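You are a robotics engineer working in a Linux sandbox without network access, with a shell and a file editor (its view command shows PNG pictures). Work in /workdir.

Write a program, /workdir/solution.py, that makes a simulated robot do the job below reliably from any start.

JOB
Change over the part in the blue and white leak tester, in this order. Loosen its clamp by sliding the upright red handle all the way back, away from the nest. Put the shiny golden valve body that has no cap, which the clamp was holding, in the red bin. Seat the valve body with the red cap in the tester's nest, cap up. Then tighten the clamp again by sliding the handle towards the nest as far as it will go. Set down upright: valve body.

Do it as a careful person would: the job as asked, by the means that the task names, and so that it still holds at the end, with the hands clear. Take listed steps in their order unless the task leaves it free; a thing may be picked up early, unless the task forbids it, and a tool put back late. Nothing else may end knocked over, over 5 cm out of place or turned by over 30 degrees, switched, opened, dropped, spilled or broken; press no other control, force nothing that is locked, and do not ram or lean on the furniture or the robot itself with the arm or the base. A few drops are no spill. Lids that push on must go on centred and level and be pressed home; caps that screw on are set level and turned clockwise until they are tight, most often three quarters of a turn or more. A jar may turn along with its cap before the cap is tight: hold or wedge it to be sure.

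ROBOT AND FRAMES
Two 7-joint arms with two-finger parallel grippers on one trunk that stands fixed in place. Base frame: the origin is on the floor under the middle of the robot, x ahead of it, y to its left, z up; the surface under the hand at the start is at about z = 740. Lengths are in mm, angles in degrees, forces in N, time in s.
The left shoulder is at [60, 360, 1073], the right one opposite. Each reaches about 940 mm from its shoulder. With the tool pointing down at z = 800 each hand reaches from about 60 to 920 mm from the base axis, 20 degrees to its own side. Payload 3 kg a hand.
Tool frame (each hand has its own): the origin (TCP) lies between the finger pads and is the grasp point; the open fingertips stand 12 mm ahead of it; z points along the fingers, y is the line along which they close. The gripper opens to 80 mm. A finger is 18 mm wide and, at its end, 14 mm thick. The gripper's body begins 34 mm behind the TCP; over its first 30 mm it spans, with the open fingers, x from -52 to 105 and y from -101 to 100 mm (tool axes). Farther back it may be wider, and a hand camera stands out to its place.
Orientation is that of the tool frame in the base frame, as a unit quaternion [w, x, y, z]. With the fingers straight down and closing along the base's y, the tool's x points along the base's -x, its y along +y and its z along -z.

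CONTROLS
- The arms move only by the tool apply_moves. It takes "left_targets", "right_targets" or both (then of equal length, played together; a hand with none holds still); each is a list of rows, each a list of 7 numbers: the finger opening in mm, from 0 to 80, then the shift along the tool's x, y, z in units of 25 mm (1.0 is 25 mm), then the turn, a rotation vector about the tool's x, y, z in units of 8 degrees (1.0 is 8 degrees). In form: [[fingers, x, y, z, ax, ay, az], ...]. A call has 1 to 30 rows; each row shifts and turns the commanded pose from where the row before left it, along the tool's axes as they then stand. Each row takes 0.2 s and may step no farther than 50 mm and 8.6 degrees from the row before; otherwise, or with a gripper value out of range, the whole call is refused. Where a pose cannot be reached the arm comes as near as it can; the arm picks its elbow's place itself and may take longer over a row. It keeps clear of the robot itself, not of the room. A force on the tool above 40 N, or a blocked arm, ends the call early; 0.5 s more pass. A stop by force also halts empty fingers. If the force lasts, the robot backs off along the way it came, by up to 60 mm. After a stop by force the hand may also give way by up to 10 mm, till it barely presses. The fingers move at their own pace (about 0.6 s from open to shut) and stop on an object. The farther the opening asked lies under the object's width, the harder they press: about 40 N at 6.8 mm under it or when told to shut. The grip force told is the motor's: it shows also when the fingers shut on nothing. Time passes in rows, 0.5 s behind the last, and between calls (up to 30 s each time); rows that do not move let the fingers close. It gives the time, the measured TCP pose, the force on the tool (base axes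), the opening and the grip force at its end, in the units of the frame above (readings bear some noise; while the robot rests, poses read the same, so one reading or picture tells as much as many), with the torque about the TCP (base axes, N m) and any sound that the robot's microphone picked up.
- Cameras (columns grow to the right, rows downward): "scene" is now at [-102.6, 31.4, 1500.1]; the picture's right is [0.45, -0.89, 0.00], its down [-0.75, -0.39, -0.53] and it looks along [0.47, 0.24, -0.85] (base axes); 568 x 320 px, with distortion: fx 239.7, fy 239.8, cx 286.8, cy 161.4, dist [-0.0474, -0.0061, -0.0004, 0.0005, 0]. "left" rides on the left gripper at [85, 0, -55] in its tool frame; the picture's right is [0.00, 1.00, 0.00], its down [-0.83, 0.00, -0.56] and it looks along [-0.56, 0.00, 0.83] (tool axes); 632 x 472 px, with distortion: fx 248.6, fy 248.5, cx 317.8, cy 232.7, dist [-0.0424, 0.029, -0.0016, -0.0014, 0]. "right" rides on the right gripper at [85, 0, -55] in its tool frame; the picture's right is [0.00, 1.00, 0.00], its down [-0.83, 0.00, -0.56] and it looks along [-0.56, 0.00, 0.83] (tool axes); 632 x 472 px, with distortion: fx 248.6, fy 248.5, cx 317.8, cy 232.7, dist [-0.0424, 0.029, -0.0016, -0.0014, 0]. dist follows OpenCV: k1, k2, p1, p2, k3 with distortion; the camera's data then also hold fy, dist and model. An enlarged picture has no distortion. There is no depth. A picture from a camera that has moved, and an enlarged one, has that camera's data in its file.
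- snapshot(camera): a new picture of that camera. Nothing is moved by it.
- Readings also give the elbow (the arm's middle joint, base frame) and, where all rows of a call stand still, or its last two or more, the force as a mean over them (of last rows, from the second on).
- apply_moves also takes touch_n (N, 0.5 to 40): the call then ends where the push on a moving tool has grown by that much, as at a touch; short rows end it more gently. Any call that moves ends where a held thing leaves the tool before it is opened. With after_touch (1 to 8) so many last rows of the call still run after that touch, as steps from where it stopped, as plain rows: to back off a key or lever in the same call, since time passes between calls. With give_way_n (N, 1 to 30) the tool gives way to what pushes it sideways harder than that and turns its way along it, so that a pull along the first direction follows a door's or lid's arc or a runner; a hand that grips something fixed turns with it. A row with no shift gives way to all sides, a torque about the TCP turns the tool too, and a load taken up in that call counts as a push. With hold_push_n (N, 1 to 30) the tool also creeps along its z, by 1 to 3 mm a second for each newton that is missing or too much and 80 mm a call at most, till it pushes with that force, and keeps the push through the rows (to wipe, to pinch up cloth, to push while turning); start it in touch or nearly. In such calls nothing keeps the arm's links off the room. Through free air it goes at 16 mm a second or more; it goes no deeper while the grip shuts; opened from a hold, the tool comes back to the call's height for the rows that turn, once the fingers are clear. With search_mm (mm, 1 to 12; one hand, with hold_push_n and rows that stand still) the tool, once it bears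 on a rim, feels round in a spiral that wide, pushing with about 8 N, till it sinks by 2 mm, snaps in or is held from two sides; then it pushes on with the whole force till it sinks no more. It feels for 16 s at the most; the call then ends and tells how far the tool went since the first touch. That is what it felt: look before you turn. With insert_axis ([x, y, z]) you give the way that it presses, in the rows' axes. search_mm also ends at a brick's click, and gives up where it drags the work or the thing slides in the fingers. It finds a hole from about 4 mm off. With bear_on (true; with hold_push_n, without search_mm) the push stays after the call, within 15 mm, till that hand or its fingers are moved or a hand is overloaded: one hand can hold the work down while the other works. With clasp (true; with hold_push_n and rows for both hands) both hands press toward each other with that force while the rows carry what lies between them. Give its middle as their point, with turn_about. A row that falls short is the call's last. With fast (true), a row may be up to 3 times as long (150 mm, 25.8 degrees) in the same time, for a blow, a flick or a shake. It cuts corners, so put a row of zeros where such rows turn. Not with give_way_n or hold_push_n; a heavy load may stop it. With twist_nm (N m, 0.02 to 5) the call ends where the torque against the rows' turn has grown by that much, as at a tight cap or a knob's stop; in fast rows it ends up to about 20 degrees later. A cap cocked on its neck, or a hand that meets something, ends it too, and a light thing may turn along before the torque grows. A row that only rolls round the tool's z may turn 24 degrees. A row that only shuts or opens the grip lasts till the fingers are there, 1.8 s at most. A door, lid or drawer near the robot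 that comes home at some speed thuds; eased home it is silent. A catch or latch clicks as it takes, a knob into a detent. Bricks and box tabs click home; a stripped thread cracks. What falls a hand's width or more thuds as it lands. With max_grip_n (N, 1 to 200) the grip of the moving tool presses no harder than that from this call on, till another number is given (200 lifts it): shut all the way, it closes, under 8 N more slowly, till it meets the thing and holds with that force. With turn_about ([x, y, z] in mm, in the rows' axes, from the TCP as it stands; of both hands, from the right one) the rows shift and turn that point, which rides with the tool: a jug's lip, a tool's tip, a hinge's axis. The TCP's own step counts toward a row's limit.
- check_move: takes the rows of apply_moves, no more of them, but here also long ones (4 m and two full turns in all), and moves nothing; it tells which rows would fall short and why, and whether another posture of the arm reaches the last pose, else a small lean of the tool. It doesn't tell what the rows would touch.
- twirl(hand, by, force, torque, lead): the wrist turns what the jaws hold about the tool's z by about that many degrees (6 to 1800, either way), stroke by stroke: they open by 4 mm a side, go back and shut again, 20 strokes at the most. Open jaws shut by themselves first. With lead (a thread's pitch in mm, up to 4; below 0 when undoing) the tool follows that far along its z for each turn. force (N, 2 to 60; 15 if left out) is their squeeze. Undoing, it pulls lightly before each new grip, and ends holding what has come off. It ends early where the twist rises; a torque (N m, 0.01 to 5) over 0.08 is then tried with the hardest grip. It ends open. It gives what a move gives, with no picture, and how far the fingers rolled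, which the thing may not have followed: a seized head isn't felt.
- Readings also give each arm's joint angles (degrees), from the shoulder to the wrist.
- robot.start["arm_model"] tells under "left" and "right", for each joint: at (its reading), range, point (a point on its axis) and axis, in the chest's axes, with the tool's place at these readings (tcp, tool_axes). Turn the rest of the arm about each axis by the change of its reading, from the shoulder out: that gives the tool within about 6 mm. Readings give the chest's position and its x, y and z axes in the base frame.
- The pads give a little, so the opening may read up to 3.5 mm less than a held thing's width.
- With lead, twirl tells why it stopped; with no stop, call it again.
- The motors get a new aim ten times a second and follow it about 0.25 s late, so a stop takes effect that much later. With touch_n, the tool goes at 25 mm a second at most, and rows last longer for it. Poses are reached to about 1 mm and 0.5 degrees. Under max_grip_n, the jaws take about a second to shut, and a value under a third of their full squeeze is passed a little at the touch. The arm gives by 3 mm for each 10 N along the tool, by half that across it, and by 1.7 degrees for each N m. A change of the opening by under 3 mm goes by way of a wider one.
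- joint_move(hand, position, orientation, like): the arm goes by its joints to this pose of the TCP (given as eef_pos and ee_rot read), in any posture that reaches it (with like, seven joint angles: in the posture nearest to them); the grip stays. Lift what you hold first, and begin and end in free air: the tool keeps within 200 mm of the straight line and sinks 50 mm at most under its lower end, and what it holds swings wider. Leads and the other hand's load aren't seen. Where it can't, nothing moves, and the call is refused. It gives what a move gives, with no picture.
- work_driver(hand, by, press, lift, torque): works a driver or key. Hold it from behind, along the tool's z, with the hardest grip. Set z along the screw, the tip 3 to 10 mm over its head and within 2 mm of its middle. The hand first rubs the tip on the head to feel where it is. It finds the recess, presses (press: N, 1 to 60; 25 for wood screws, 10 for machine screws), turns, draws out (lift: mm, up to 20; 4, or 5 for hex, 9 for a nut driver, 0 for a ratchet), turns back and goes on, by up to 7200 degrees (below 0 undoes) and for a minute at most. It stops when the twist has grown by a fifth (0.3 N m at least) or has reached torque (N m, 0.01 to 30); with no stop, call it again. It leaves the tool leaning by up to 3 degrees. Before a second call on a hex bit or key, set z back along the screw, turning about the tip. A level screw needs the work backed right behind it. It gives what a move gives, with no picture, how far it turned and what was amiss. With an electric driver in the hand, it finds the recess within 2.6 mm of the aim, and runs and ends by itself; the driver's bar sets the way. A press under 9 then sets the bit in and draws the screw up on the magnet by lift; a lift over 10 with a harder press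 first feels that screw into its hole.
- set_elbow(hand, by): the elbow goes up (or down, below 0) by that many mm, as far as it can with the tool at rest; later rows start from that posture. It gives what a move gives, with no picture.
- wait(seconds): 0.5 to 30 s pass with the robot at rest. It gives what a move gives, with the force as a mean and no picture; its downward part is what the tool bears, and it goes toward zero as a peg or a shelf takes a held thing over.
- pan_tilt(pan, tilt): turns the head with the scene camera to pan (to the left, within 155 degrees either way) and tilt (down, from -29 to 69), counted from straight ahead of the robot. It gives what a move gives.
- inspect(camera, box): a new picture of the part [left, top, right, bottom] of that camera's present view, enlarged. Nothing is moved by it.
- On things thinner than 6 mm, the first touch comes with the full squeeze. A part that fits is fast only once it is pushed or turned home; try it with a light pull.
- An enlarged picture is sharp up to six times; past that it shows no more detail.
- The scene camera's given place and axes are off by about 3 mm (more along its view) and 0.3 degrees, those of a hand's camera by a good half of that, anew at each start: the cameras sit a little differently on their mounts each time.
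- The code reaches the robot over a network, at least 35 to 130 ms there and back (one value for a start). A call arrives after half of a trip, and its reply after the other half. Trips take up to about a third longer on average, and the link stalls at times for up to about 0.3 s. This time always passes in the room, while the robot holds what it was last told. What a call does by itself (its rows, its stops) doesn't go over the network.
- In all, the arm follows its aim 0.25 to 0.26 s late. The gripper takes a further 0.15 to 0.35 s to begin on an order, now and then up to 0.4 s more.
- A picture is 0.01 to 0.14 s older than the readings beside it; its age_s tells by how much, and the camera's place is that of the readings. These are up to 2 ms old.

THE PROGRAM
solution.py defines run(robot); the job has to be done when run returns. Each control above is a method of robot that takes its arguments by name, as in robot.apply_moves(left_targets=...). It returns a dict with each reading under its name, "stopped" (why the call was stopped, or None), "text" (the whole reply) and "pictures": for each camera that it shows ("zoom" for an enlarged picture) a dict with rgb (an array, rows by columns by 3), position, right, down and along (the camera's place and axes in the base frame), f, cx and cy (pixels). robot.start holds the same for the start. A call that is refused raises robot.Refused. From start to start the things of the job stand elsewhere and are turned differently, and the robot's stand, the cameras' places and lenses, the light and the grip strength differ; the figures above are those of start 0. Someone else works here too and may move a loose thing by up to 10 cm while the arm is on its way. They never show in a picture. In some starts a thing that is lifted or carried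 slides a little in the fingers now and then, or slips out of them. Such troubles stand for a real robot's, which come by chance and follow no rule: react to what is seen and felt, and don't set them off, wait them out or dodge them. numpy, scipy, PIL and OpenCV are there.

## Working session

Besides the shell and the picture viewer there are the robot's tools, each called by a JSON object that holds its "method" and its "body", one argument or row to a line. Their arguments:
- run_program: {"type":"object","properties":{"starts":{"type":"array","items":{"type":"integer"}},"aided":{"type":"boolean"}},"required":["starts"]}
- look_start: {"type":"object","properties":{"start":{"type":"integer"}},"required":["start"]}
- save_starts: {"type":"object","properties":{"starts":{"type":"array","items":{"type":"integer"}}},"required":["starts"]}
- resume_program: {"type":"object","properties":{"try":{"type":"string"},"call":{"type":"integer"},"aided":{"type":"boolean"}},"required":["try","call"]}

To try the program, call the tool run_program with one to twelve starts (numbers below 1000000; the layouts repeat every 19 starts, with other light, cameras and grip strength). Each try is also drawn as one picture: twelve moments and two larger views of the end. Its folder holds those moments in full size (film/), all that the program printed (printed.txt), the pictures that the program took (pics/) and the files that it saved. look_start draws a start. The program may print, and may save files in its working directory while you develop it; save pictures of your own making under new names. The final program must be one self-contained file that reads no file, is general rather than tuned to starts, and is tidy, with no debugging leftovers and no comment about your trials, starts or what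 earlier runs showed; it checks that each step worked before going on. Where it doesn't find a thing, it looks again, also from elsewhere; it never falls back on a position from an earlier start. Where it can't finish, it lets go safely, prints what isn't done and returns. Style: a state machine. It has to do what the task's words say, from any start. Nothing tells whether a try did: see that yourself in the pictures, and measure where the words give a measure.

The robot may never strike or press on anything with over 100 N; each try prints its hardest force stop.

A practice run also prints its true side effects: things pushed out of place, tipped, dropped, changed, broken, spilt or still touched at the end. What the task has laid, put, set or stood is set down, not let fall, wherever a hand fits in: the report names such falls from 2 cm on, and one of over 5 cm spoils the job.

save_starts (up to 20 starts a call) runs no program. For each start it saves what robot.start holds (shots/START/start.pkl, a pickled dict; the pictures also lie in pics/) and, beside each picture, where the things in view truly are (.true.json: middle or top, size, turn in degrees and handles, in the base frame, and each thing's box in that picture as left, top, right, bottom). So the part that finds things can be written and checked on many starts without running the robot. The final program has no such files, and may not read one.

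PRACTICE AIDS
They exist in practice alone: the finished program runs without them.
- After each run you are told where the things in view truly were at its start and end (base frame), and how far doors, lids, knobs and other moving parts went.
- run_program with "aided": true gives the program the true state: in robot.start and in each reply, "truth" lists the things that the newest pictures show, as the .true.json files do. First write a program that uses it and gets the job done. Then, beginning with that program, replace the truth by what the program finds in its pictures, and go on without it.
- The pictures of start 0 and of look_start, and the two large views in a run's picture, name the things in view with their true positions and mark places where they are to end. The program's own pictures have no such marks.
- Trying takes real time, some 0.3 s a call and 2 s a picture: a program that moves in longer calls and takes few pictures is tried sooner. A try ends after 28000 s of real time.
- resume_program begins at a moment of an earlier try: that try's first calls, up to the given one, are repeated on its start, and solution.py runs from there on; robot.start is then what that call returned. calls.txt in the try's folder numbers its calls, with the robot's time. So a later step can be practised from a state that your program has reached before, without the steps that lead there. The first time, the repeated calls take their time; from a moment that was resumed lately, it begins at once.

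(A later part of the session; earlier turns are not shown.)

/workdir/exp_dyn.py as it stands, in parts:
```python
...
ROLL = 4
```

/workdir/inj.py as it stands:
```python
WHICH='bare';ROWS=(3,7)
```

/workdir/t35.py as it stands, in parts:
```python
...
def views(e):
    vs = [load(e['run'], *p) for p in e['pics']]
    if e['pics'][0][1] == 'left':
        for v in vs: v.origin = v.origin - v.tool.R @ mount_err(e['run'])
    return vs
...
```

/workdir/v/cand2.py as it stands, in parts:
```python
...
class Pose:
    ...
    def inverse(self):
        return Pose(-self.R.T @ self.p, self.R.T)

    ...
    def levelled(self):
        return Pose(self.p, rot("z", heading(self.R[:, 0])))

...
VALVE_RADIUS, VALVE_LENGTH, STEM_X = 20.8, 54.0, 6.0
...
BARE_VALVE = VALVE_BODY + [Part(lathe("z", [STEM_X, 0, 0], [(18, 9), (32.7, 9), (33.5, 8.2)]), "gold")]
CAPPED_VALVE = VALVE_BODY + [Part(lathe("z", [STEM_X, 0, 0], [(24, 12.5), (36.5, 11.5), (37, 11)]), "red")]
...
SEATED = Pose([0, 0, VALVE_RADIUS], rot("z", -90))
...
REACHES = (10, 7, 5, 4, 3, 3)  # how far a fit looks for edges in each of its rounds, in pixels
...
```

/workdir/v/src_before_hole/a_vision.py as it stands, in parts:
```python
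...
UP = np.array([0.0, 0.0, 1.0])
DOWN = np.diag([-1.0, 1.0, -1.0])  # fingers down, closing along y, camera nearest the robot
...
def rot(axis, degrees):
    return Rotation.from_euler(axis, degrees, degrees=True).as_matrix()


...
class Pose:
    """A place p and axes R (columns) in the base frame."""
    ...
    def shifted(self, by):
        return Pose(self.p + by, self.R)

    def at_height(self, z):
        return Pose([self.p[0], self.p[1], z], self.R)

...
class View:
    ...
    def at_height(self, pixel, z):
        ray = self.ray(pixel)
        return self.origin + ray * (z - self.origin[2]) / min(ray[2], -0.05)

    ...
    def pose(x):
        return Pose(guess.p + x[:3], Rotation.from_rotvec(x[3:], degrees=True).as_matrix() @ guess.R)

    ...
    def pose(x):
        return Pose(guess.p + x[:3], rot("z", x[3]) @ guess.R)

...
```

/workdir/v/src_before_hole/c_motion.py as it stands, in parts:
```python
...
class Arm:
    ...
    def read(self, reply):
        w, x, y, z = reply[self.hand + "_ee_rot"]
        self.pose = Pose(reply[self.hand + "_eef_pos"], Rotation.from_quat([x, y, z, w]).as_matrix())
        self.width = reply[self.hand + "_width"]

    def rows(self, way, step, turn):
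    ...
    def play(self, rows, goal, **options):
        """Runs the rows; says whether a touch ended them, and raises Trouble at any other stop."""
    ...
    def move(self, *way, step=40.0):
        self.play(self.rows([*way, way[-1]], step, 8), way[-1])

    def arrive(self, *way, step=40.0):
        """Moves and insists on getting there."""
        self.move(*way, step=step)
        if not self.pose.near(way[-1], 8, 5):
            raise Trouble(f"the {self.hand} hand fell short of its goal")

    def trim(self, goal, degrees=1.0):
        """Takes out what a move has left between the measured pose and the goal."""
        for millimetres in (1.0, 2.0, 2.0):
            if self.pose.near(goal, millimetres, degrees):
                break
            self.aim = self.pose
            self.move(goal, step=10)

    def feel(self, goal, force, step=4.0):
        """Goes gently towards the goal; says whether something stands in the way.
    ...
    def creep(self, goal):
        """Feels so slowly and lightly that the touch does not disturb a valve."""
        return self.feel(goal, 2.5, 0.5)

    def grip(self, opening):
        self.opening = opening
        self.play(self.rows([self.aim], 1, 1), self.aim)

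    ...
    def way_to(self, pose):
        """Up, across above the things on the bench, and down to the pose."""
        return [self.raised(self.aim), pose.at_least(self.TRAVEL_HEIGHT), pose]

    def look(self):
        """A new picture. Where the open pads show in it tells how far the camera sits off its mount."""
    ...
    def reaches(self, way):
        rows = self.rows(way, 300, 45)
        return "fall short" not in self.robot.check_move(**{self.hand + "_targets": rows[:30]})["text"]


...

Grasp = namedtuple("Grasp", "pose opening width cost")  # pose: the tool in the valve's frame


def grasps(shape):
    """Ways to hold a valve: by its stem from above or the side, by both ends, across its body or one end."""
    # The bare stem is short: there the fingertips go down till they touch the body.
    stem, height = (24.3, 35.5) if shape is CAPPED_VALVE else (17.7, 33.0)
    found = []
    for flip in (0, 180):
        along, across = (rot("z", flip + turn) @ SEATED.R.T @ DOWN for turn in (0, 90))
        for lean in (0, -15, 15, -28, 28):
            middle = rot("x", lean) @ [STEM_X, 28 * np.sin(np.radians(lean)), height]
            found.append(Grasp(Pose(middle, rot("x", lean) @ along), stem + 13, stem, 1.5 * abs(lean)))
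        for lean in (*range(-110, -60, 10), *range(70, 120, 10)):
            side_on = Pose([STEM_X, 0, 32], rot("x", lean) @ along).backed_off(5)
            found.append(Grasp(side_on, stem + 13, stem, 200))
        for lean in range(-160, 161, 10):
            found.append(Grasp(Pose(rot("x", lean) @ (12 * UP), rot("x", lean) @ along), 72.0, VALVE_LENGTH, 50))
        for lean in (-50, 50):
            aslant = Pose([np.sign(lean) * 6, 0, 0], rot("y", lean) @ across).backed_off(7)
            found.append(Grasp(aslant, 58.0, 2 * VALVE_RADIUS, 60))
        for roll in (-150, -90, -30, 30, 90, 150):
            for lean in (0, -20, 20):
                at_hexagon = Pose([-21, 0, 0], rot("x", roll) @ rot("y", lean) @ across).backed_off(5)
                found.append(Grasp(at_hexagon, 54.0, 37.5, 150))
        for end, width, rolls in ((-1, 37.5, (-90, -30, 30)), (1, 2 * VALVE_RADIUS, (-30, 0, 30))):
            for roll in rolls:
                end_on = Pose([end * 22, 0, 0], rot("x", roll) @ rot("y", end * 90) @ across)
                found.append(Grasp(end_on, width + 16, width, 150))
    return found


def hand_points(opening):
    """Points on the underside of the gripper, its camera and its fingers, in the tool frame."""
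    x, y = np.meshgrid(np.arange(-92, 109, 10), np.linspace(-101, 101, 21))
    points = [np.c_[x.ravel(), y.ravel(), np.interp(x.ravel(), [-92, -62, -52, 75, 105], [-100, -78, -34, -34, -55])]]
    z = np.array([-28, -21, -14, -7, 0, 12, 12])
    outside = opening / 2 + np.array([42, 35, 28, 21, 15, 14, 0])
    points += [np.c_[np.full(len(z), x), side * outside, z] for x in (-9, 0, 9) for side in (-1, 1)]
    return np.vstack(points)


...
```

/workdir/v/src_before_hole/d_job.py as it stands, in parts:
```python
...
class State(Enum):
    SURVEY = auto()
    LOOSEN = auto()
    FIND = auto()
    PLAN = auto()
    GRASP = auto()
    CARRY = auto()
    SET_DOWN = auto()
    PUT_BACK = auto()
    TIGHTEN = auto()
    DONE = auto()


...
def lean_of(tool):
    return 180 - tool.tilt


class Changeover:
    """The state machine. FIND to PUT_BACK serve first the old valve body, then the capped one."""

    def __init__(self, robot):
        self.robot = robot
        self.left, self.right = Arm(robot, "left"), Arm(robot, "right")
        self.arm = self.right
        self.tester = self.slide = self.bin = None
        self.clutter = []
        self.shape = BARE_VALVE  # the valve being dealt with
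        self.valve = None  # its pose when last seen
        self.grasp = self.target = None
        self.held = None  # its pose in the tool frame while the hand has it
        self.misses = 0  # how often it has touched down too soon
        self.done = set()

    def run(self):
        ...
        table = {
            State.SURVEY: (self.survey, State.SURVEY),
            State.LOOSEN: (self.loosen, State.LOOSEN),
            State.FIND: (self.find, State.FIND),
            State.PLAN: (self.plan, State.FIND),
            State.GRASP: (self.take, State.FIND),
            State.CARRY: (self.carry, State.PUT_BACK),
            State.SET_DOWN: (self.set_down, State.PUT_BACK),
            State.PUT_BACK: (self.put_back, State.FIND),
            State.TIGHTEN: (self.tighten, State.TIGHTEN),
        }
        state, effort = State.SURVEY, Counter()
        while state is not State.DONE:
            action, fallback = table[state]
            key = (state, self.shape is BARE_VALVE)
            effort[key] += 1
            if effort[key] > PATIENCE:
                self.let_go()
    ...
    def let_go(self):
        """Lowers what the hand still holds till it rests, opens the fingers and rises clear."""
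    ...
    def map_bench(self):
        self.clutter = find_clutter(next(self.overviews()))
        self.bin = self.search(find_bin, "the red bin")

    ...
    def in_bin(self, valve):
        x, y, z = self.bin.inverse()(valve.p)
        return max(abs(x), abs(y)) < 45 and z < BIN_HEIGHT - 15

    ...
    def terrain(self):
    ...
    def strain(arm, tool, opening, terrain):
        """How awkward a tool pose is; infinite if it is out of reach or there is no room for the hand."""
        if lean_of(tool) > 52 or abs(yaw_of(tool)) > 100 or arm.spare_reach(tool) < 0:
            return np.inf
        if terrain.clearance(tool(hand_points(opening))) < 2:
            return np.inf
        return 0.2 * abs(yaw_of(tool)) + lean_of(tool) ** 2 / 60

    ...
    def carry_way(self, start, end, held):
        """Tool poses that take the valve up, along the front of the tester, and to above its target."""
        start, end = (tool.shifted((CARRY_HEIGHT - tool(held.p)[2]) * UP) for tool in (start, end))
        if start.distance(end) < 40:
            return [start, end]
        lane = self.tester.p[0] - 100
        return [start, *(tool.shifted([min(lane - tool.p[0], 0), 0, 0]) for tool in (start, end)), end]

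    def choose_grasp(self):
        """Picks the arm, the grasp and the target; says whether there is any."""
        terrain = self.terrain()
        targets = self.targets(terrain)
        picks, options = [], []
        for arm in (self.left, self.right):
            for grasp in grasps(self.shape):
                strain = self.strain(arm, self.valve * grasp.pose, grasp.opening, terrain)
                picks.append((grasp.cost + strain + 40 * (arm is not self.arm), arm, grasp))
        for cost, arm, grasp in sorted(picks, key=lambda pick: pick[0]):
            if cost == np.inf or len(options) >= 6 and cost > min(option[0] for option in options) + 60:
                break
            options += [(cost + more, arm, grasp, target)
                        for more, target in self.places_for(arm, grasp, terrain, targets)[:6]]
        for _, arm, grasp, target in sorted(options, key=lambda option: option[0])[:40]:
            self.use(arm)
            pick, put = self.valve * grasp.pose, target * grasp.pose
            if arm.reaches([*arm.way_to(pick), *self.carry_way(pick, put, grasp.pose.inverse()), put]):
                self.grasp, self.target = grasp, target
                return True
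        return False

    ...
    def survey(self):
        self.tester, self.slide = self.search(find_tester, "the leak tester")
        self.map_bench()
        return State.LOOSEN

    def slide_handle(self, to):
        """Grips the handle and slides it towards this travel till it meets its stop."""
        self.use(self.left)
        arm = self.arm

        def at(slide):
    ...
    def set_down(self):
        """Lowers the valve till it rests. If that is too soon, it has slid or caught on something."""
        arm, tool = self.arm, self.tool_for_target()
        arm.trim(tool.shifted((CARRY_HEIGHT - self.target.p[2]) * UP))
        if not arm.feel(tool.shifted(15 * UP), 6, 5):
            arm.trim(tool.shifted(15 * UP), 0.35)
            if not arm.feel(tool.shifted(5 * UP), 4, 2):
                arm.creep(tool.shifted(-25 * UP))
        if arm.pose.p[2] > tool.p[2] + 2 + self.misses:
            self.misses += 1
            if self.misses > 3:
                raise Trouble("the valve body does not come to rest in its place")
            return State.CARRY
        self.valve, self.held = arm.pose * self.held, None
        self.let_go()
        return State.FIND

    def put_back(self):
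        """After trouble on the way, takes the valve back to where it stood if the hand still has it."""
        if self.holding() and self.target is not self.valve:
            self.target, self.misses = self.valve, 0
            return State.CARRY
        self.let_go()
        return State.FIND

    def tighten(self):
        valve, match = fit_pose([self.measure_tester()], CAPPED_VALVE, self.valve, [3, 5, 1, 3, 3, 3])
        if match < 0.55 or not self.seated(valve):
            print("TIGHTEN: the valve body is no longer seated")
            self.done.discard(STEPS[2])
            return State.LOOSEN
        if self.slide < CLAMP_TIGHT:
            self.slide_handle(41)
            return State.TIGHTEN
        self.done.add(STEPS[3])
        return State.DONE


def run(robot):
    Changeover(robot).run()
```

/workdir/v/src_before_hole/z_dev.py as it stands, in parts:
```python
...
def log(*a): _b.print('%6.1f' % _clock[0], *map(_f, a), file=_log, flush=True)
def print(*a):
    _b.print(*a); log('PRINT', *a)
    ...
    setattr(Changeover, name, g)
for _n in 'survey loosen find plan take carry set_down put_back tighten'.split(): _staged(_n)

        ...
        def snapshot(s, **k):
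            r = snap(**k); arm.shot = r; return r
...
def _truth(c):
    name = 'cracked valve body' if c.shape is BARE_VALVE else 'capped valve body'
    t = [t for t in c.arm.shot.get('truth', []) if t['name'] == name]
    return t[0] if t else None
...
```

{"method": "resume_program", "body": {
  "try": "042_start59",
  "call": 39,
  "aided": true
}}

```text
start 59: the program ran to its end; ended at 72 s after 23 calls; force stops 0; side effects: none; picture: runs/045_start59/film.png
truly, at the start (base frame, mm): tester clamp middle [740.0, 45.0, 811.0], slid to 27.0 (shut 0.0, open 35.0); cracked valve body middle [740.0, 135.0, 795.0], turned -90.0 degrees; scrap bin middle [346.0, -51.0, 770.0], turned 13.0 degrees; capped valve body middle [400.0, 80.0, 767.0], turned -90.0 degrees; leak tester nest top [740.0, 135.0, 768.0], turned -90.0 degrees; press lever middle [812.0, -240.0, 1095.0], turned to -0.0 degrees (shut 0.0, open 100.0); press ram middle [800.0, -190.0, 966.0], slid to 0.0 (shut 0.0, open 42.0); rework bin middle [530.0, -250.0, 770.0], turned -88.0 degrees; brass valve blank middle [595.0, 400.0, 771.0], turned -88.0 degrees; marking punch middle [800.0, -190.0, 867.0], slid to -0.0 (shut 0.0, open 5.0); finished parts tray middle [555.0, 200.0, 750.0], turned -90.0 degrees; brass valve blank middle [525.0, 470.0, 771.0], turned -96.0 degrees; sponge middle [530.0, -430.0, 756.0]; blank tray middle [560.0, 470.0, 750.0], turned -90.0 degrees; air valve lever middle [850.0, 124.0, 924.0], turned to 0.0 degrees (shut 0.0, open 90.0); bench scale tare button middle [739.0, 425.0, 759.0], slid to -0.0 (shut 0.0, open 2.0)
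truly, at the end (base frame, mm): tester clamp middle [740.0, 18.0, 811.0], slid to -0.0 (shut 0.0, open 35.0); cracked valve body middle [313.0, -49.0, 769.0], turned -99.0 degrees; scrap bin middle [345.0, -51.0, 770.0], turned 13.0 degrees; capped valve body middle [400.0, 80.0, 767.0], turned -90.0 degrees; leak tester nest top [740.0, 135.0, 768.0], turned -90.0 degrees; red dust cap middle [400.0, 74.0, 791.0], turned -90.0 degrees; rework bin middle [530.0, -250.0, 770.0], turned -88.0 degrees; small spray bottle trigger middle [295.0, -670.0, 920.0], turned to -0.0 degrees (shut 0.0, open 20.0); finished parts tray middle [555.0, 200.0, 750.0], turned -90.0 degrees; small spray bottle middle [300.0, -640.0, 852.0], turned 80.0 degrees; sponge middle [530.0, -430.0, 756.0]; oil jug middle [620.0, -615.0, 812.0], turned 10.0 degrees
truly, parts that move: tester clamp slides from 0 (shut) to 35 (open) mm: 27 at the start, -0 to 27 on the way, -0 at the end; press lever turns from 0 (shut) to 100 (open) degrees: -0 at the start, -0 to -0 on the way, -0 at the end; press ram slides from 0 (shut) to 42 (open) mm: 0 at the start, 0 to 0 on the way, 0 at the end; marking punch slides from 0 (shut) to 5 (open) mm: -0 at the start, -0 to -0 on the way, -0 at the end; air valve lever turns from 0 (shut) to 90 (open) degrees: 0 at the start, 0 to 0 on the way, 0 at the end; bench scale tare button slides from 0 (shut) to 2 (open) mm: -0 at the start, -0 to -0 on the way, -0 at the end; small spray bottle trigger turns from 0 (shut) to 20 (open) degrees: -0 at the start, -0 to -0 on the way, -0 at the end
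DOWN [344.  -58.4 802.3] ([342.0, -53.0, 772.0], -99.0, 5)
([313.0, -49.0, 769.0], -99.0, 54)
([313.0, -49.0, 769.0], -99.0, 54)
([313.0, -49.0, 769.0], -99.0, 54)
([313.0, -49.0, 769.0], -99.0, 54)
([313.0, -49.0, 769.0], -99.0, 54)
([313.0, -49.0, 769.0], -99.0, 54)
([313.0, -49.0, 769.0], -99.0, 54)
([313.0, -49.0, 769.0], -99.0, 54)
([313.0, -49.0, 769.0], -99.0, 54)
([313.0, -49.0, 769.0], -99.0, 54)
([313.0, -49.0, 769.0], -99.0, 54)
([313.0, -49.0, 769.0], -99.0, 54)
([313.0, -49.0, 769.0], -99.0, 54)
([313.0, -49.0, 769.0], -99.0, 54)
([313.0, -49.0, 769.0], -99.0, 54)
([313.0, -49.0, 769.0], -99.0, 54)
```

```bash
cd /workdir && tail -20 runs/045_start59/calls.txt
```

```text
43 65.4 s apply_moves
44 67.0 s apply_moves
45 67.0 s snapshot
46 68.6 s apply_moves
47 68.7 s snapshot
48 68.8 s snapshot
49 68.9 s snapshot
50 69.0 s snapshot
51 69.1 s snapshot
52 69.2 s snapshot
53 69.3 s snapshot
54 69.6 s snapshot
55 69.9 s snapshot
56 70.1 s snapshot
57 70.4 s snapshot
58 70.7 s snapshot
59 70.9 s snapshot
60 71.2 s snapshot
61 71.4 s snapshot
62 71.8 s snapshot
```

```bash
cd /workdir && cat > exp_guard.py <<'E'

def tv(robot):
    s = robot.snapshot(camera='left')
    t = [t for t in s.get('truth', []) if 'cracked' in t['name']]
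    return (t[0]['centre'], t[0]['yaw'], t[0]['tilt']) if t else None
def run(robot):
    robot.start['arm_model'] = {h: {'point': [[60, y, 0]]} for h, y in (('left', 360), ('right', -360))}
    robot.start.setdefault('pictures', {}).update(robot.snapshot(camera='left')['pictures'])
    robot.start.update({k: v for k, v in robot.wait(seconds=0.5).items() if k != 'pictures'})
    arm = Arm(robot, 'left'); arm.opening = 0
    base = Pose(arm.pose.at_height(798.5).p, DOWN)
    for roll, force, turn in ROLLS:
        arm.move(base.shifted(8 * UP), step=10); arm.trim(base.shifted(8 * UP), 0.35)
        arm.creep(base.shifted(-12 * UP))
        print('DOWN', np.round(arm.pose.p, 1), tv(robot), 'force', force, 'turn', turn)
        here = Pose(arm.pose.p, DOWN)
        across = Pose(here.p, rot('z', SPIN) @ DOWN)
        arm.play(arm.rows([arm.aim] * 2, 1, 1), arm.aim, max_grip_n=force)
        r = robot.wait(seconds=0.5)
        print('  eased', arm.width, r['left_grip_force'], r['left_wrist_force'], tv(robot))
        arm.play(arm.rows([across], 40, turn), across)
        print('  spun', np.round(arm.pose.p - here.p, 1), arm.width, 'tool tilt %.1f' % lean_of(arm.pose), tv(robot))
        arm.grip(30.0); robot.wait(seconds=1.0)
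        t = tv(robot)
        print('  released', t)
        for k in range(3):
            if t[2] > 2:
                arm.opening = 0.0; arm.play(arm.rows([arm.aim], 1, 1), arm.aim, max_grip_n=200)
                print('  again', np.round(arm.pose.p - here.p, 1), arm.width, 'tool tilt %.1f' % lean_of(arm.pose), tv(robot))
                arm.grip(30.0); robot.wait(seconds=1.0)
                t = tv(robot)
                print('  released', t)
        if t[2] > 2: return
        stem = np.array([*t[0][:2], 798.5]) + rot('z', t[1]) @ [6, 0, 0]
        pick = Pose(stem + UP * (1 + 0.15 * abs(roll)), rot('z', t[1] + 90) @ rot('y', -roll) @ DOWN)
        arm.move(pick.shifted(25 * UP), step=10); arm.move(pick, step=10); arm.trim(pick)
        arm.opening = 0.0; arm.play(arm.rows([arm.aim], 1, 1), arm.aim, max_grip_n=200)
        arm.move(arm.aim.shifted(10 * UP), step=10)
        print('roll', roll)
SPIN = -90
ROLLS = [(3, 1, 8), (-3, 1, 8), (5, 1, 16), (-5, 2, 8), (8, 1, 8), (-8, 1, 8), (0, 1, 8)]
E
cat src/a_vision.py src/b_find.py src/c_motion.py src/d_job.py exp_guard.py > solution.py
```

```text
(no output)
```

{"method": "resume_program", "body": {
  "try": "042_start59",
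  "call": 39,
  "aided": true
}}

```text
start 59: the program ran to its end; ended at 91 s after 32 calls; force stops 0; side effects: none; picture: runs/046_start59/film.png
truly, at the start (base frame, mm): tester clamp middle [740.0, 45.0, 811.0], slid to 27.0 (shut 0.0, open 35.0); cracked valve body middle [740.0, 135.0, 795.0], turned -90.0 degrees; scrap bin middle [346.0, -51.0, 770.0], turned 13.0 degrees; capped valve body middle [400.0, 80.0, 767.0], turned -90.0 degrees; leak tester nest top [740.0, 135.0, 768.0], turned -90.0 degrees; press lever middle [812.0, -240.0, 1095.0], turned to -0.0 degrees (shut 0.0, open 100.0); press ram middle [800.0, -190.0, 966.0], slid to 0.0 (shut 0.0, open 42.0); rework bin middle [530.0, -250.0, 770.0], turned -88.0 degrees; brass valve blank middle [595.0, 400.0, 771.0], turned -88.0 degrees; marking punch middle [800.0, -190.0, 867.0], slid to -0.0 (shut 0.0, open 5.0); finished parts tray middle [555.0, 200.0, 750.0], turned -90.0 degrees; brass valve blank middle [525.0, 470.0, 771.0], turned -96.0 degrees; sponge middle [530.0, -430.0, 756.0]; blank tray middle [560.0, 470.0, 750.0], turned -90.0 degrees; air valve lever middle [850.0, 124.0, 924.0], turned to 0.0 degrees (shut 0.0, open 90.0); bench scale tare button middle [739.0, 425.0, 759.0], slid to -0.0 (shut 0.0, open 2.0)
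truly, at the end (base frame, mm): tester clamp middle [740.0, 18.0, 811.0], slid to -0.0 (shut 0.0, open 35.0); cracked valve body middle [356.0, -18.0, 767.0], turned 175.0 degrees; scrap bin middle [346.0, -48.0, 770.0], turned 13.0 degrees; capped valve body middle [400.0, 80.0, 767.0], turned -90.0 degrees; leak tester nest top [740.0, 135.0, 768.0], turned -90.0 degrees; rework bin middle [530.0, -250.0, 770.0], turned -88.0 degrees; small spray bottle trigger middle [295.0, -670.0, 920.0], turned to -0.0 degrees (shut 0.0, open 20.0); finished parts tray middle [555.0, 200.0, 750.0], turned -90.0 degrees; small spray bottle middle [300.0, -640.0, 852.0], turned 80.0 degrees; sponge middle [530.0, -430.0, 756.0]; oil jug middle [620.0, -615.0, 812.0], turned 10.0 degrees
truly, parts that move: tester clamp slides from 0 (shut) to 35 (open) mm: 27 at the start, -0 to 27 on the way, -0 at the end; press lever turns from 0 (shut) to 100 (open) degrees: -0 at the start, -0 to -0 on the way, -0 at the end; press ram slides from 0 (shut) to 42 (open) mm: 0 at the start, 0 to 0 on the way, 0 at the end; marking punch slides from 0 (shut) to 5 (open) mm: -0 at the start, -0 to -0 on the way, -0 at the end; air valve lever turns from 0 (shut) to 90 (open) degrees: 0 at the start, 0 to 0 on the way, 0 at the end; bench scale tare button slides from 0 (shut) to 2 (open) mm: -0 at the start, -0 to -0 on the way, -0 at the end; small spray bottle trigger turns from 0 (shut) to 20 (open) degrees: -0 at the start, -0 to -0 on the way, -0 at the end
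DOWN [345.2 -58.6 801.8] ([345.0, -53.0, 771.0], -95.0, 1) force 1 turn 8
  eased 17.8 3.8 [-0.9, -1.1, -2.0] ([345.0, -52.0, 771.0], -95.0, 1)
  spun [-0.3  0.7  0.2] 17.9 tool tilt 0.4 ([351.0, -55.0, 772.0], 174.0, 5)
  released ([356.0, -18.0, 767.0], 175.0, 76)
  again [-0.3  0.7 -0.5] 0.0 tool tilt 0.4 ([356.0, -18.0, 767.0], 175.0, 76)
  released ([356.0, -18.0, 767.0], 175.0, 76)
  again [-0.3  0.7 -0.5] 0.0 tool tilt 0.4 ([356.0, -18.0, 767.0], 175.0, 76)
  released ([356.0, -18.0, 767.0], 175.0, 76)
  again [-0.3  0.7 -0.5] 0.0 tool tilt 0.4 ([356.0, -18.0, 767.0], 175.0, 76)
  released ([356.0, -18.0, 767.0], 175.0, 76)
```

```bash
cd /workdir && cat > exp_yaw.py <<'E'

def run(robot):
    robot.start['arm_model'] = {h: {'point': [[60, y, 0]]} for h, y in (('left', 360), ('right', -360))}
    robot.start.setdefault('pictures', {}).update(robot.snapshot(camera='left')['pictures'])
    robot.start.update({k: v for k, v in robot.wait(seconds=0.5).items() if k != 'pictures'})
    arm = Arm(robot, 'left'); arm.opening = 40.0
    for yaw in (0, 20, 30, 40, 50, -20, -30, -40, -50):
        R = rot('z', yaw) @ DOWN
        arm.move(Pose([690, 129, 850], arm.aim.R), Pose([690, 129, 850], R), step=15)
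        # height of the grasp plus 14 mm, so that the fingertips clear the stem
        arm.move(Pose([690, 129, 842], R))
        t = arm.feel(Pose([785, 129, 842], R), 4, 3)
        print('yaw', yaw, 'touch', t, 'x', np.round(arm.pose.p, 1), 'extent %.1f' % (815 - arm.pose.p[0]), robot.wait(seconds=0.5)['left_torque'])
    # show the hand to the head camera
    arm.move(Pose([690, 129, 850], arm.aim.R), Pose([600, 129, 950], DOWN), step=15)
E
cat src/a_vision.py src/b_find.py src/c_motion.py src/d_job.py exp_yaw.py > solution.py
```

```text
(no output)
```

{"method": "resume_program", "body": {
  "try": "042_start59",
  "call": 26,
  "aided": true
}}

```text
start 59: the program crashed; ended at 120 s after 40 calls; force stops 1, the hardest at 40 N; side effects: none; picture: runs/047_start59/film.png
truly, at the start (base frame, mm): tester clamp middle [740.0, 45.0, 811.0], slid to 27.0 (shut 0.0, open 35.0); cracked valve body middle [740.0, 135.0, 795.0], turned -90.0 degrees; scrap bin middle [346.0, -51.0, 770.0], turned 13.0 degrees; capped valve body middle [400.0, 80.0, 767.0], turned -90.0 degrees; leak tester nest top [740.0, 135.0, 768.0], turned -90.0 degrees; press lever middle [812.0, -240.0, 1095.0], turned to -0.0 degrees (shut 0.0, open 100.0); press ram middle [800.0, -190.0, 966.0], slid to 0.0 (shut 0.0, open 42.0); rework bin middle [530.0, -250.0, 770.0], turned -88.0 degrees; brass valve blank middle [595.0, 400.0, 771.0], turned -88.0 degrees; marking punch middle [800.0, -190.0, 867.0], slid to -0.0 (shut 0.0, open 5.0); finished parts tray middle [555.0, 200.0, 750.0], turned -90.0 degrees; brass valve blank middle [525.0, 470.0, 771.0], turned -96.0 degrees; sponge middle [530.0, -430.0, 756.0]; blank tray middle [560.0, 470.0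, 750.0], turned -90.0 degrees; air valve lever middle [850.0, 124.0, 924.0], turned to 0.0 degrees (shut 0.0, open 90.0); bench scale tare button middle [739.0, 425.0, 759.0], slid to -0.0 (shut 0.0, open 2.0)
truly, at the end (base frame, mm): tester clamp middle [740.0, 18.0, 811.0], slid to -0.0 (shut 0.0, open 35.0); cracked valve body middle [740.0, 135.0, 795.0], turned -90.0 degrees; scrap bin middle [346.0, -51.0, 770.0], turned 13.0 degrees; capped valve body middle [400.0, 80.0, 767.0], turned -90.0 degrees; leak tester nest top [740.0, 135.0, 768.0], turned -90.0 degrees; air valve lever middle [850.0, 124.0, 924.0], turned to 0.0 degrees (shut 0.0, open 90.0); test button middle [850.0, 30.0, 897.0], slid to -0.0 (shut 0.0, open 4.0); finished parts tray middle [555.0, 200.0, 750.0], turned -90.0 degrees; thread plug gauge middle [890.0, 300.0, 753.0], turned -82.0 degrees; small spray bottle trigger middle [295.0, -670.0, 920.0], turned to -0.0 degrees (shut 0.0, open 20.0); brass valve blank middle [595.0, 400.0, 771.0], turned -88.0 degrees; small spray bottle middle [300.0, -640.0, 852.0], turned 80.0 degrees; red dust cap middle [400.0, 74.0, 791.0], turned -90.0 degrees; press ram middle [800.0, -190.0, 966.0], slid to 0.0 (shut 0.0, open 42.0); bench scale middle [825.0, 480.0, 749.0], turned -90.0 degrees; sponge middle [530.0, -430.0, 756.0]
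truly, parts that move: tester clamp slides from 0 (shut) to 35 (open) mm: 27 at the start, -0 to 27 on the way, -0 at the end; press lever turns from 0 (shut) to 100 (open) degrees: -0 at the start, -0 to -0 on the way, -0 at the end; press ram slides from 0 (shut) to 42 (open) mm: 0 at the start, 0 to 0 on the way, 0 at the end; marking punch slides from 0 (shut) to 5 (open) mm: -0 at the start, -0 to -0 on the way, -0 at the end; air valve lever turns from 0 (shut) to 90 (open) degrees: 0 at the start, 0 to 0 on the way, 0 at the end; bench scale tare button slides from 0 (shut) to 2 (open) mm: -0 at the start, -0 to -0 on the way, -0 at the end; small spray bottle trigger turns from 0 (shut) to 20 (open) degrees: -0 at the start, -0 to -0 on the way, -0 at the end; test button slides from 0 (shut) to 4 (open) mm: -0 at the start, -0 to -0 on the way, -0 at the end
yaw 0 touch True x [762.8 127.4 841.6] extent 52.2 [-0.04, 0.01, 0.01]
yaw 20 touch True x [760.8 128.9 843.5] extent 54.2 [0.01, 0.02, 0.03]
yaw 30 touch True x [751.9 129.6 841.3] extent 63.1 [-0.06, -0.09, -0.07]
yaw 40 touch True x [739.3 128.9 843.7] extent 75.7 [-0.06, -0.13, -0.09]
yaw 50 touch True x [729.3 129.1 841.8] extent 85.7 [-0.02, -0.08, 0.02]
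yaw -20 touch True x [760.4 128.2 840.6] extent 54.6 [-0.02, 0.0, -0.02]
yaw -30 touch True x [752.7 129.6 842. ] extent 62.3 [-0.02, -0.1, 0.09]
Traceback (most recent call last):
  File "solution.py", line 1133, in run
    t = arm.feel(Pose([785, 129, 842], R), 4, 3)
  File "solution.py", line 533, in feel
    if not self.play(self.rows([goal], step, 2), goal, touch_n=force):
           ~~~~~~~~~^^^^^^^^^^^^^^^^^^^^^^^^^^^^^^^^^^^^^^^^^^^^^^^^^
  File "solution.py", line 506, in play
    raise Trouble(stopped)
<run_path>.Trouble: stopped in row 18 (left hand): the force on the tool passed its limit at 40 N (the readings are from after the stop); the commanded pose is now the measured one
```

```bash
cd /workdir && cat > exp_yaw.py <<'E'

def run(robot):
    robot.start['arm_model'] = {h: {'point': [[60, y, 0]]} for h, y in (('left', 360), ('right', -360))}
    robot.start.setdefault('pictures', {}).update(robot.snapshot(camera='left')['pictures'])
    robot.start.update({k: v for k, v in robot.wait(seconds=0.5).items() if k != 'pictures'})
    arm = Arm(robot, 'left'); arm.opening = 31.0
    arm.move(Pose([700, 129, 930], DOWN))
    for yaw in (25, 30, -25, -30):
        R = rot('z', yaw) @ DOWN
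        arm.move(Pose([720, 129, 830], arm.aim.R), Pose([720, 129, 830], R), step=15)
        arm.move(Pose([730, 129, 820], R))
        t = arm.feel(Pose([770, 129, 820], R), 3, 1)
        print('yaw', yaw, 'touch', t, 'x', np.round(arm.pose.p, 1), 'extent %.1f' % (815 - arm.pose.p[0]), robot.wait(seconds=0.5)['left_torque'])
    arm.move(Pose([690, 129, 850], arm.aim.R), Pose([600, 129, 950], DOWN), step=15)
E
cat src/a_vision.py src/b_find.py src/c_motion.py src/d_job.py exp_yaw.py > solution.py
```

```text
(no output)
```

{"method": "resume_program", "body": {
  "try": "042_start59",
  "call": 56,
  "aided": true
}}

```text
start 59: the program ran to its end; ended at 142 s after 25 calls; force stops 0; side effects: none; picture: runs/048_start59/film.png
truly, at the start (base frame, mm): tester clamp middle [740.0, 45.0, 811.0], slid to 27.0 (shut 0.0, open 35.0); cracked valve body middle [740.0, 135.0, 795.0], turned -90.0 degrees; scrap bin middle [346.0, -51.0, 770.0], turned 13.0 degrees; capped valve body middle [400.0, 80.0, 767.0], turned -90.0 degrees; leak tester nest top [740.0, 135.0, 768.0], turned -90.0 degrees; press lever middle [812.0, -240.0, 1095.0], turned to -0.0 degrees (shut 0.0, open 100.0); press ram middle [800.0, -190.0, 966.0], slid to 0.0 (shut 0.0, open 42.0); rework bin middle [530.0, -250.0, 770.0], turned -88.0 degrees; brass valve blank middle [595.0, 400.0, 771.0], turned -88.0 degrees; marking punch middle [800.0, -190.0, 867.0], slid to -0.0 (shut 0.0, open 5.0); finished parts tray middle [555.0, 200.0, 750.0], turned -90.0 degrees; brass valve blank middle [525.0, 470.0, 771.0], turned -96.0 degrees; sponge middle [530.0, -430.0, 756.0]; blank tray middle [560.0, 470.0, 750.0], turned -90.0 degrees; air valve lever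 middle [850.0, 124.0, 924.0], turned to 0.0 degrees (shut 0.0, open 90.0); bench scale tare button middle [739.0, 425.0, 759.0], slid to -0.0 (shut 0.0, open 2.0)
truly, at the end (base frame, mm): tester clamp middle [740.0, 18.0, 811.0], slid to -0.0 (shut 0.0, open 35.0); cracked valve body middle [343.0, -52.0, 771.0], turned -85.0 degrees; scrap bin middle [346.0, -51.0, 770.0], turned 13.0 degrees; capped valve body middle [400.0, 80.0, 767.0], turned -90.0 degrees; leak tester nest top [740.0, 135.0, 768.0], turned -90.0 degrees; finished parts tray middle [555.0, 200.0, 750.0], turned -90.0 degrees; air valve lever middle [850.0, 124.0, 924.0], turned to 0.0 degrees (shut 0.0, open 90.0); red dust cap middle [400.0, 74.0, 791.0], turned -90.0 degrees; test button middle [850.0, 30.0, 897.0], slid to -0.0 (shut 0.0, open 4.0); small spray bottle trigger middle [295.0, -670.0, 920.0], turned to -0.0 degrees (shut 0.0, open 20.0); brass valve blank middle [595.0, 400.0, 771.0], turned -88.0 degrees; small spray bottle middle [300.0, -640.0, 852.0], turned 80.0 degrees; press ram middle [800.0, -190.0, 966.0], slid to 0.0 (shut 0.0, open 42.0); bench scale tare button middle [739.0, 425.0, 759.0], slid to -0.0 (shut 0.0, open 2.0); thread plug gauge middle [890.0, 300.0, 753.0], turned -82.0 degrees; sponge middle [530.0, -430.0, 756.0]
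truly, parts that move: tester clamp slides from 0 (shut) to 35 (open) mm: 27 at the start, -0 to 27 on the way, -0 at the end; press lever turns from 0 (shut) to 100 (open) degrees: -0 at the start, -0 to -0 on the way, -0 at the end; press ram slides from 0 (shut) to 42 (open) mm: 0 at the start, 0 to 0 on the way, 0 at the end; marking punch slides from 0 (shut) to 5 (open) mm: -0 at the start, -0 to -0 on the way, -0 at the end; air valve lever turns from 0 (shut) to 90 (open) degrees: 0 at the start, 0 to 0 on the way, 0 at the end; bench scale tare button slides from 0 (shut) to 2 (open) mm: -0 at the start, -0 to -0 on the way, -0 at the end; small spray bottle trigger turns from 0 (shut) to 20 (open) degrees: -0 at the start, -0 to -0 on the way, -0 at the end; test button slides from 0 (shut) to 4 (open) mm: -0 at the start, -0 to -0 on the way, -0 at the end
yaw 25 touch True x [758.6 129.6 820.2] extent 56.4 [0.04, -0.04, -0.16]
yaw 30 touch True x [750.5 129.9 820.2] extent 64.5 [-0.07, -0.13, -0.07]
yaw -25 touch True x [757.6 128.3 819. ] extent 57.4 [0.04, -0.03, 0.05]
yaw -30 touch True x [749.5 128.1 819.5] extent 65.5 [0.01, -0.06, 0.06]
```

```bash
cd /workdir && rm -rf v/src_cand2 && cp -r src v/src_cand2 && python - <<'E'
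import re
p='src/c_motion.py'; s=open(p).read()
s=s.replace('''Grasp = namedtuple("Grasp", "pose opening width cost")  # pose: the tool in the valve's frame
''','''# pose is the tool in the valve's frame; so is guard, if the fingers can go on from there to flank the stem.
Grasp = namedtuple("Grasp", "pose opening width cost guard", defaults=[None])
''')
s=s.replace('''            found.append(Grasp(Pose(middle, rot("x", lean) @ along), stem + 13, stem, 1.5 * abs(lean)))
''','''            leaning = rot("x", lean) @ along
            found.append(Grasp(Pose(middle, leaning), stem + 13, stem, 40 + 1.5 * abs(lean)))
            # Pads that are not square to the bore keep the valve from rolling away when they open.
            for side in (1, -1) if shape is BARE_VALVE else ():
                guard = Pose([STEM_X, 0, height + 2], rot("z", side * 90) @ along)
                for skew in (28, 90):
                    turn = Pose([STEM_X, 0, 0], rot("z", side * skew))
                    pose = turn * Pose(middle - turn.p, leaning)
                    found.append(Grasp(pose, stem + 13, stem, 1.5 * abs(lean), guard))
''')
s=s.replace('''    points = [np.c_[x.ravel(), y.ravel(), np.interp(x.ravel(), [-92, -62, -52, 75, 105], [-100, -78, -34, -34, -55])]]
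''','''    x, y = x.ravel(), y.ravel()
    taper = np.where(x < 0, np.interp(abs(y), [20, 101], [1, 0.35]), 1)
    points = [np.c_[x * taper, y, np.interp(x, [-92, -62, -52, 75, 105], [-100, -78, -34, -34, -55])]]
''')
open(p,'w').write(s)
E
grep -n "cost\b" src/d_job.py | head -30
```

```text
220:                cost = 300 + 10 * rank + 0.4 * angle(R[:, 0], yaws[0][:, 0])
221:                targets += [(cost + 4 * abs(roll), Pose(spot + VALVE_RADIUS * UP, R @ rot("x", roll)))
239:        """The targets that suit a grasp as (cost, target), the best first."""
241:        for cost, target in targets:
242:            if len(places) >= 6 and cost > places[0][0] + 60:
244:            cost += self.strain(arm, target * grasp.pose, grasp.opening, terrain)
245:            if cost < np.inf:
246:                places.append((cost, target))
265:                picks.append((grasp.cost + strain + 40 * (arm is not self.arm), arm, grasp))
266:        for cost, arm, grasp in sorted(picks, key=lambda pick: pick[0]):
267:            if cost == np.inf or len(options) >= 6 and cost > min(option[0] for option in options) + 60:
269:            options += [(cost + more, arm, grasp, target)
```

```bash
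cd /workdir && python - <<'E'
p='src/c_motion.py'; s=open(p).read()
old=s[s.index('def grasps(shape):'):s.index('        for lean in (*range(-110, -60, 10)')]
new='''def grasps(shape):
    """Ways to hold a valve: by its stem from above or the side, by both ends, across its body or one end."""
    # The bare stem is short: there the fingertips go down till they touch the body.
    stem, height = (24.3, 35.5) if shape is CAPPED_VALVE else (17.7, 33.0)
    found = []
    for flip in (0, 180):
        along, across = (rot("z", flip + turn) @ SEATED.R.T @ DOWN for turn in (0, 90))
        for lean in (0, -15, 15, -28, 28):
            middle = rot("x", lean) @ [0, 28 * np.sin(np.radians(lean)), height]
            # Pads that close askew to the bore keep the bare valve from rolling away when they open.
            for skew in (0,) if shape is CAPPED_VALVE else (0, -28, 28, -90, 90):
                pose = Pose([STEM_X, 0, 0], rot("z", skew)) * Pose(middle, rot("x", lean) @ along)
                guard = Pose([STEM_X, 0, height + 2], rot("z", 90 * np.sign(skew)) @ along) if skew else None
                risk = 40 if shape is BARE_VALVE and not skew else 0
                found.append(Grasp(pose, stem + 13, stem, risk + 1.5 * abs(lean), guard))
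'''
s=s.replace(old,new); open(p,'w').write(s)

p='src/d_job.py'; s=open(p).read()
s=s.replace('''    SET_DOWN = auto()
''','''    SET_DOWN = auto()
    BALANCE = auto()
''')
s=s.replace('''            State.PUT_BACK: (self.put_back, State.FIND),
''','''            State.BALANCE: (self.balance, State.FIND),
            State.PUT_BACK: (self.put_back, State.FIND),
''')
s=s.replace('''        self.done = set()
''','''        self.topples = 0  # how often the old valve has been seen lying in the bin
        self.done = set()
''')
s=s.replace('''            cost += self.strain(arm, target * grasp.pose, grasp.opening, terrain)
            if cost < np.inf:
''','''            cost += sum(self.strain(arm, tool, grasp.opening, terrain) for tool in stations(grasp, target))
            if cost < np.inf:
''')
s=s.replace('''            pick, put = self.valve * grasp.pose, target * grasp.pose
            if arm.reaches([*arm.way_to(pick), *self.carry_way(pick, put, grasp.pose.inverse()), put]):
''','''            pick, puts = self.valve * grasp.pose, stations(grasp, target)
            if arm.reaches([*arm.way_to(pick), *self.carry_way(pick, puts[0], grasp.pose.inverse()), *puts]):
''')
s=s.replace('''class Changeover:
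''','''def stations(grasp, target):
    """The tool's poses for setting a valve down and, where it can and must, for guarding it."""
    return [target * grasp.pose] + ([target * grasp.guard] if grasp.guard and target.tilt < 1 else [])


class Changeover:
''')
s=s.replace('''        self.valve, self.held = arm.pose * self.held, None
        self.let_go()
        return State.FIND

''','''        self.valve, self.held = arm.pose * self.held, None
        _, *guard = stations(self.grasp, self.target)
        if guard and self.strain(arm, *guard, self.grasp.opening, self.terrain()) < np.inf:
            return State.BALANCE
        self.let_go()
        return State.FIND

    def balance(self):
        """Turns the loosened fingers to flank the stem, and nudges the valve till it leans on neither of them."""
        arm, grasp = self.arm, self.grasp
        guard = self.valve.levelled() * grasp.guard
        arm.grip(grasp.width + 4.5)
        arm.arrive(guard)
        for _ in range(10):
            arm.grip(grasp.opening)
            self.robot.wait(seconds=1)
            view = arm.look()
            self.valve, _ = fit_pose([view], BARE_VALVE, self.valve, [4, 4, 1, 8, 8, 6], (20, 14) + REACHES)
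            aside = view.tool.inverse()(self.valve([STEM_X, 0, 33]))[1]
            if abs(aside) < 4:
                break
            arm.grip(grasp.width + 1.3)
            guard = guard.shifted(-2 * np.sign(aside) * guard.R[:, 1])
            arm.trim(guard)
        arm.grip(grasp.opening + 10)
        self.let_go()
        return State.FIND

''')
s=s.replace('''        self.map_bench()
        if self.choose_grasp():
            return State.GRASP
        if self.shape is BARE_VALVE and self.in_bin(self.valve):
            print("The old valve body lies in the red bin, where the hand has no room to stand it upright.")
''','''        self.map_bench()
        toppled = self.shape is BARE_VALVE and self.in_bin(self.valve)
        self.topples += toppled
        if not (toppled and self.topples > 3) and self.choose_grasp():
            return State.GRASP
        if toppled:
            print("The old valve body lies in the red bin, where the hand cannot stand it upright.")
''')
open(p,'w').write(s)

p='src/z_dev.py'; s=open(p).read()
s=s.replace("set_down put_back","set_down balance put_back")
s+='''
_fp2 = fit_pose
_cur = []
_bal = Changeover.balance
def _balance(c):
    _cur.append(c)
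    try: return _bal(c)
    finally: _cur.clear()
Changeover.balance = _balance
def fit_pose(views, shape, guess, leeway, *a):
    r = _fp2(views, shape, guess, leeway, *a)
    if _cur and shape is BARE_VALVE:
        t = _truth(_cur[0])
        log('    BALANCE aside %.1f' % views[0].tool.inverse()(r[0]([STEM_X, 0, 33]))[1], r, 'true', t and (t['centre'], t['yaw'], t['tilt']))
    return r
'''
open(p,'w').write(s)
E
cat > src/w_tilt.py <<'E'


# ---- development: a false belief about the valve's roll at its first setting down
_sd0 = Changeover.set_down
_tilted = []
def _set_down(c):
    if c.shape is BARE_VALVE and not _tilted:
        rng = np.random.default_rng(int(abs(c.robot.start['pictures']['left']['position'][0] * 1000 + c.robot.start['right_eef_pos'][1] * 77)))
        roll = rng.uniform(*ROLLS) * rng.choice([-1, 1]); _tilted.append(roll)
        c.held = c.held * Pose([0, 0, 0], rot('x', roll))
        print('INJECTED ROLL %.1f' % roll)
    return _sd0(c)
Changeover.set_down = _set_down
def _stop(c): return State.DONE
if SHORT: Changeover.turn_to_capped_valve = _stop
E
echo "ROLLS=(2,8);SHORT=True" > inj.py; ./build.sh src/z_dev.py inj.py src/w_tilt.py
```

```text
1267 solution.py
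```

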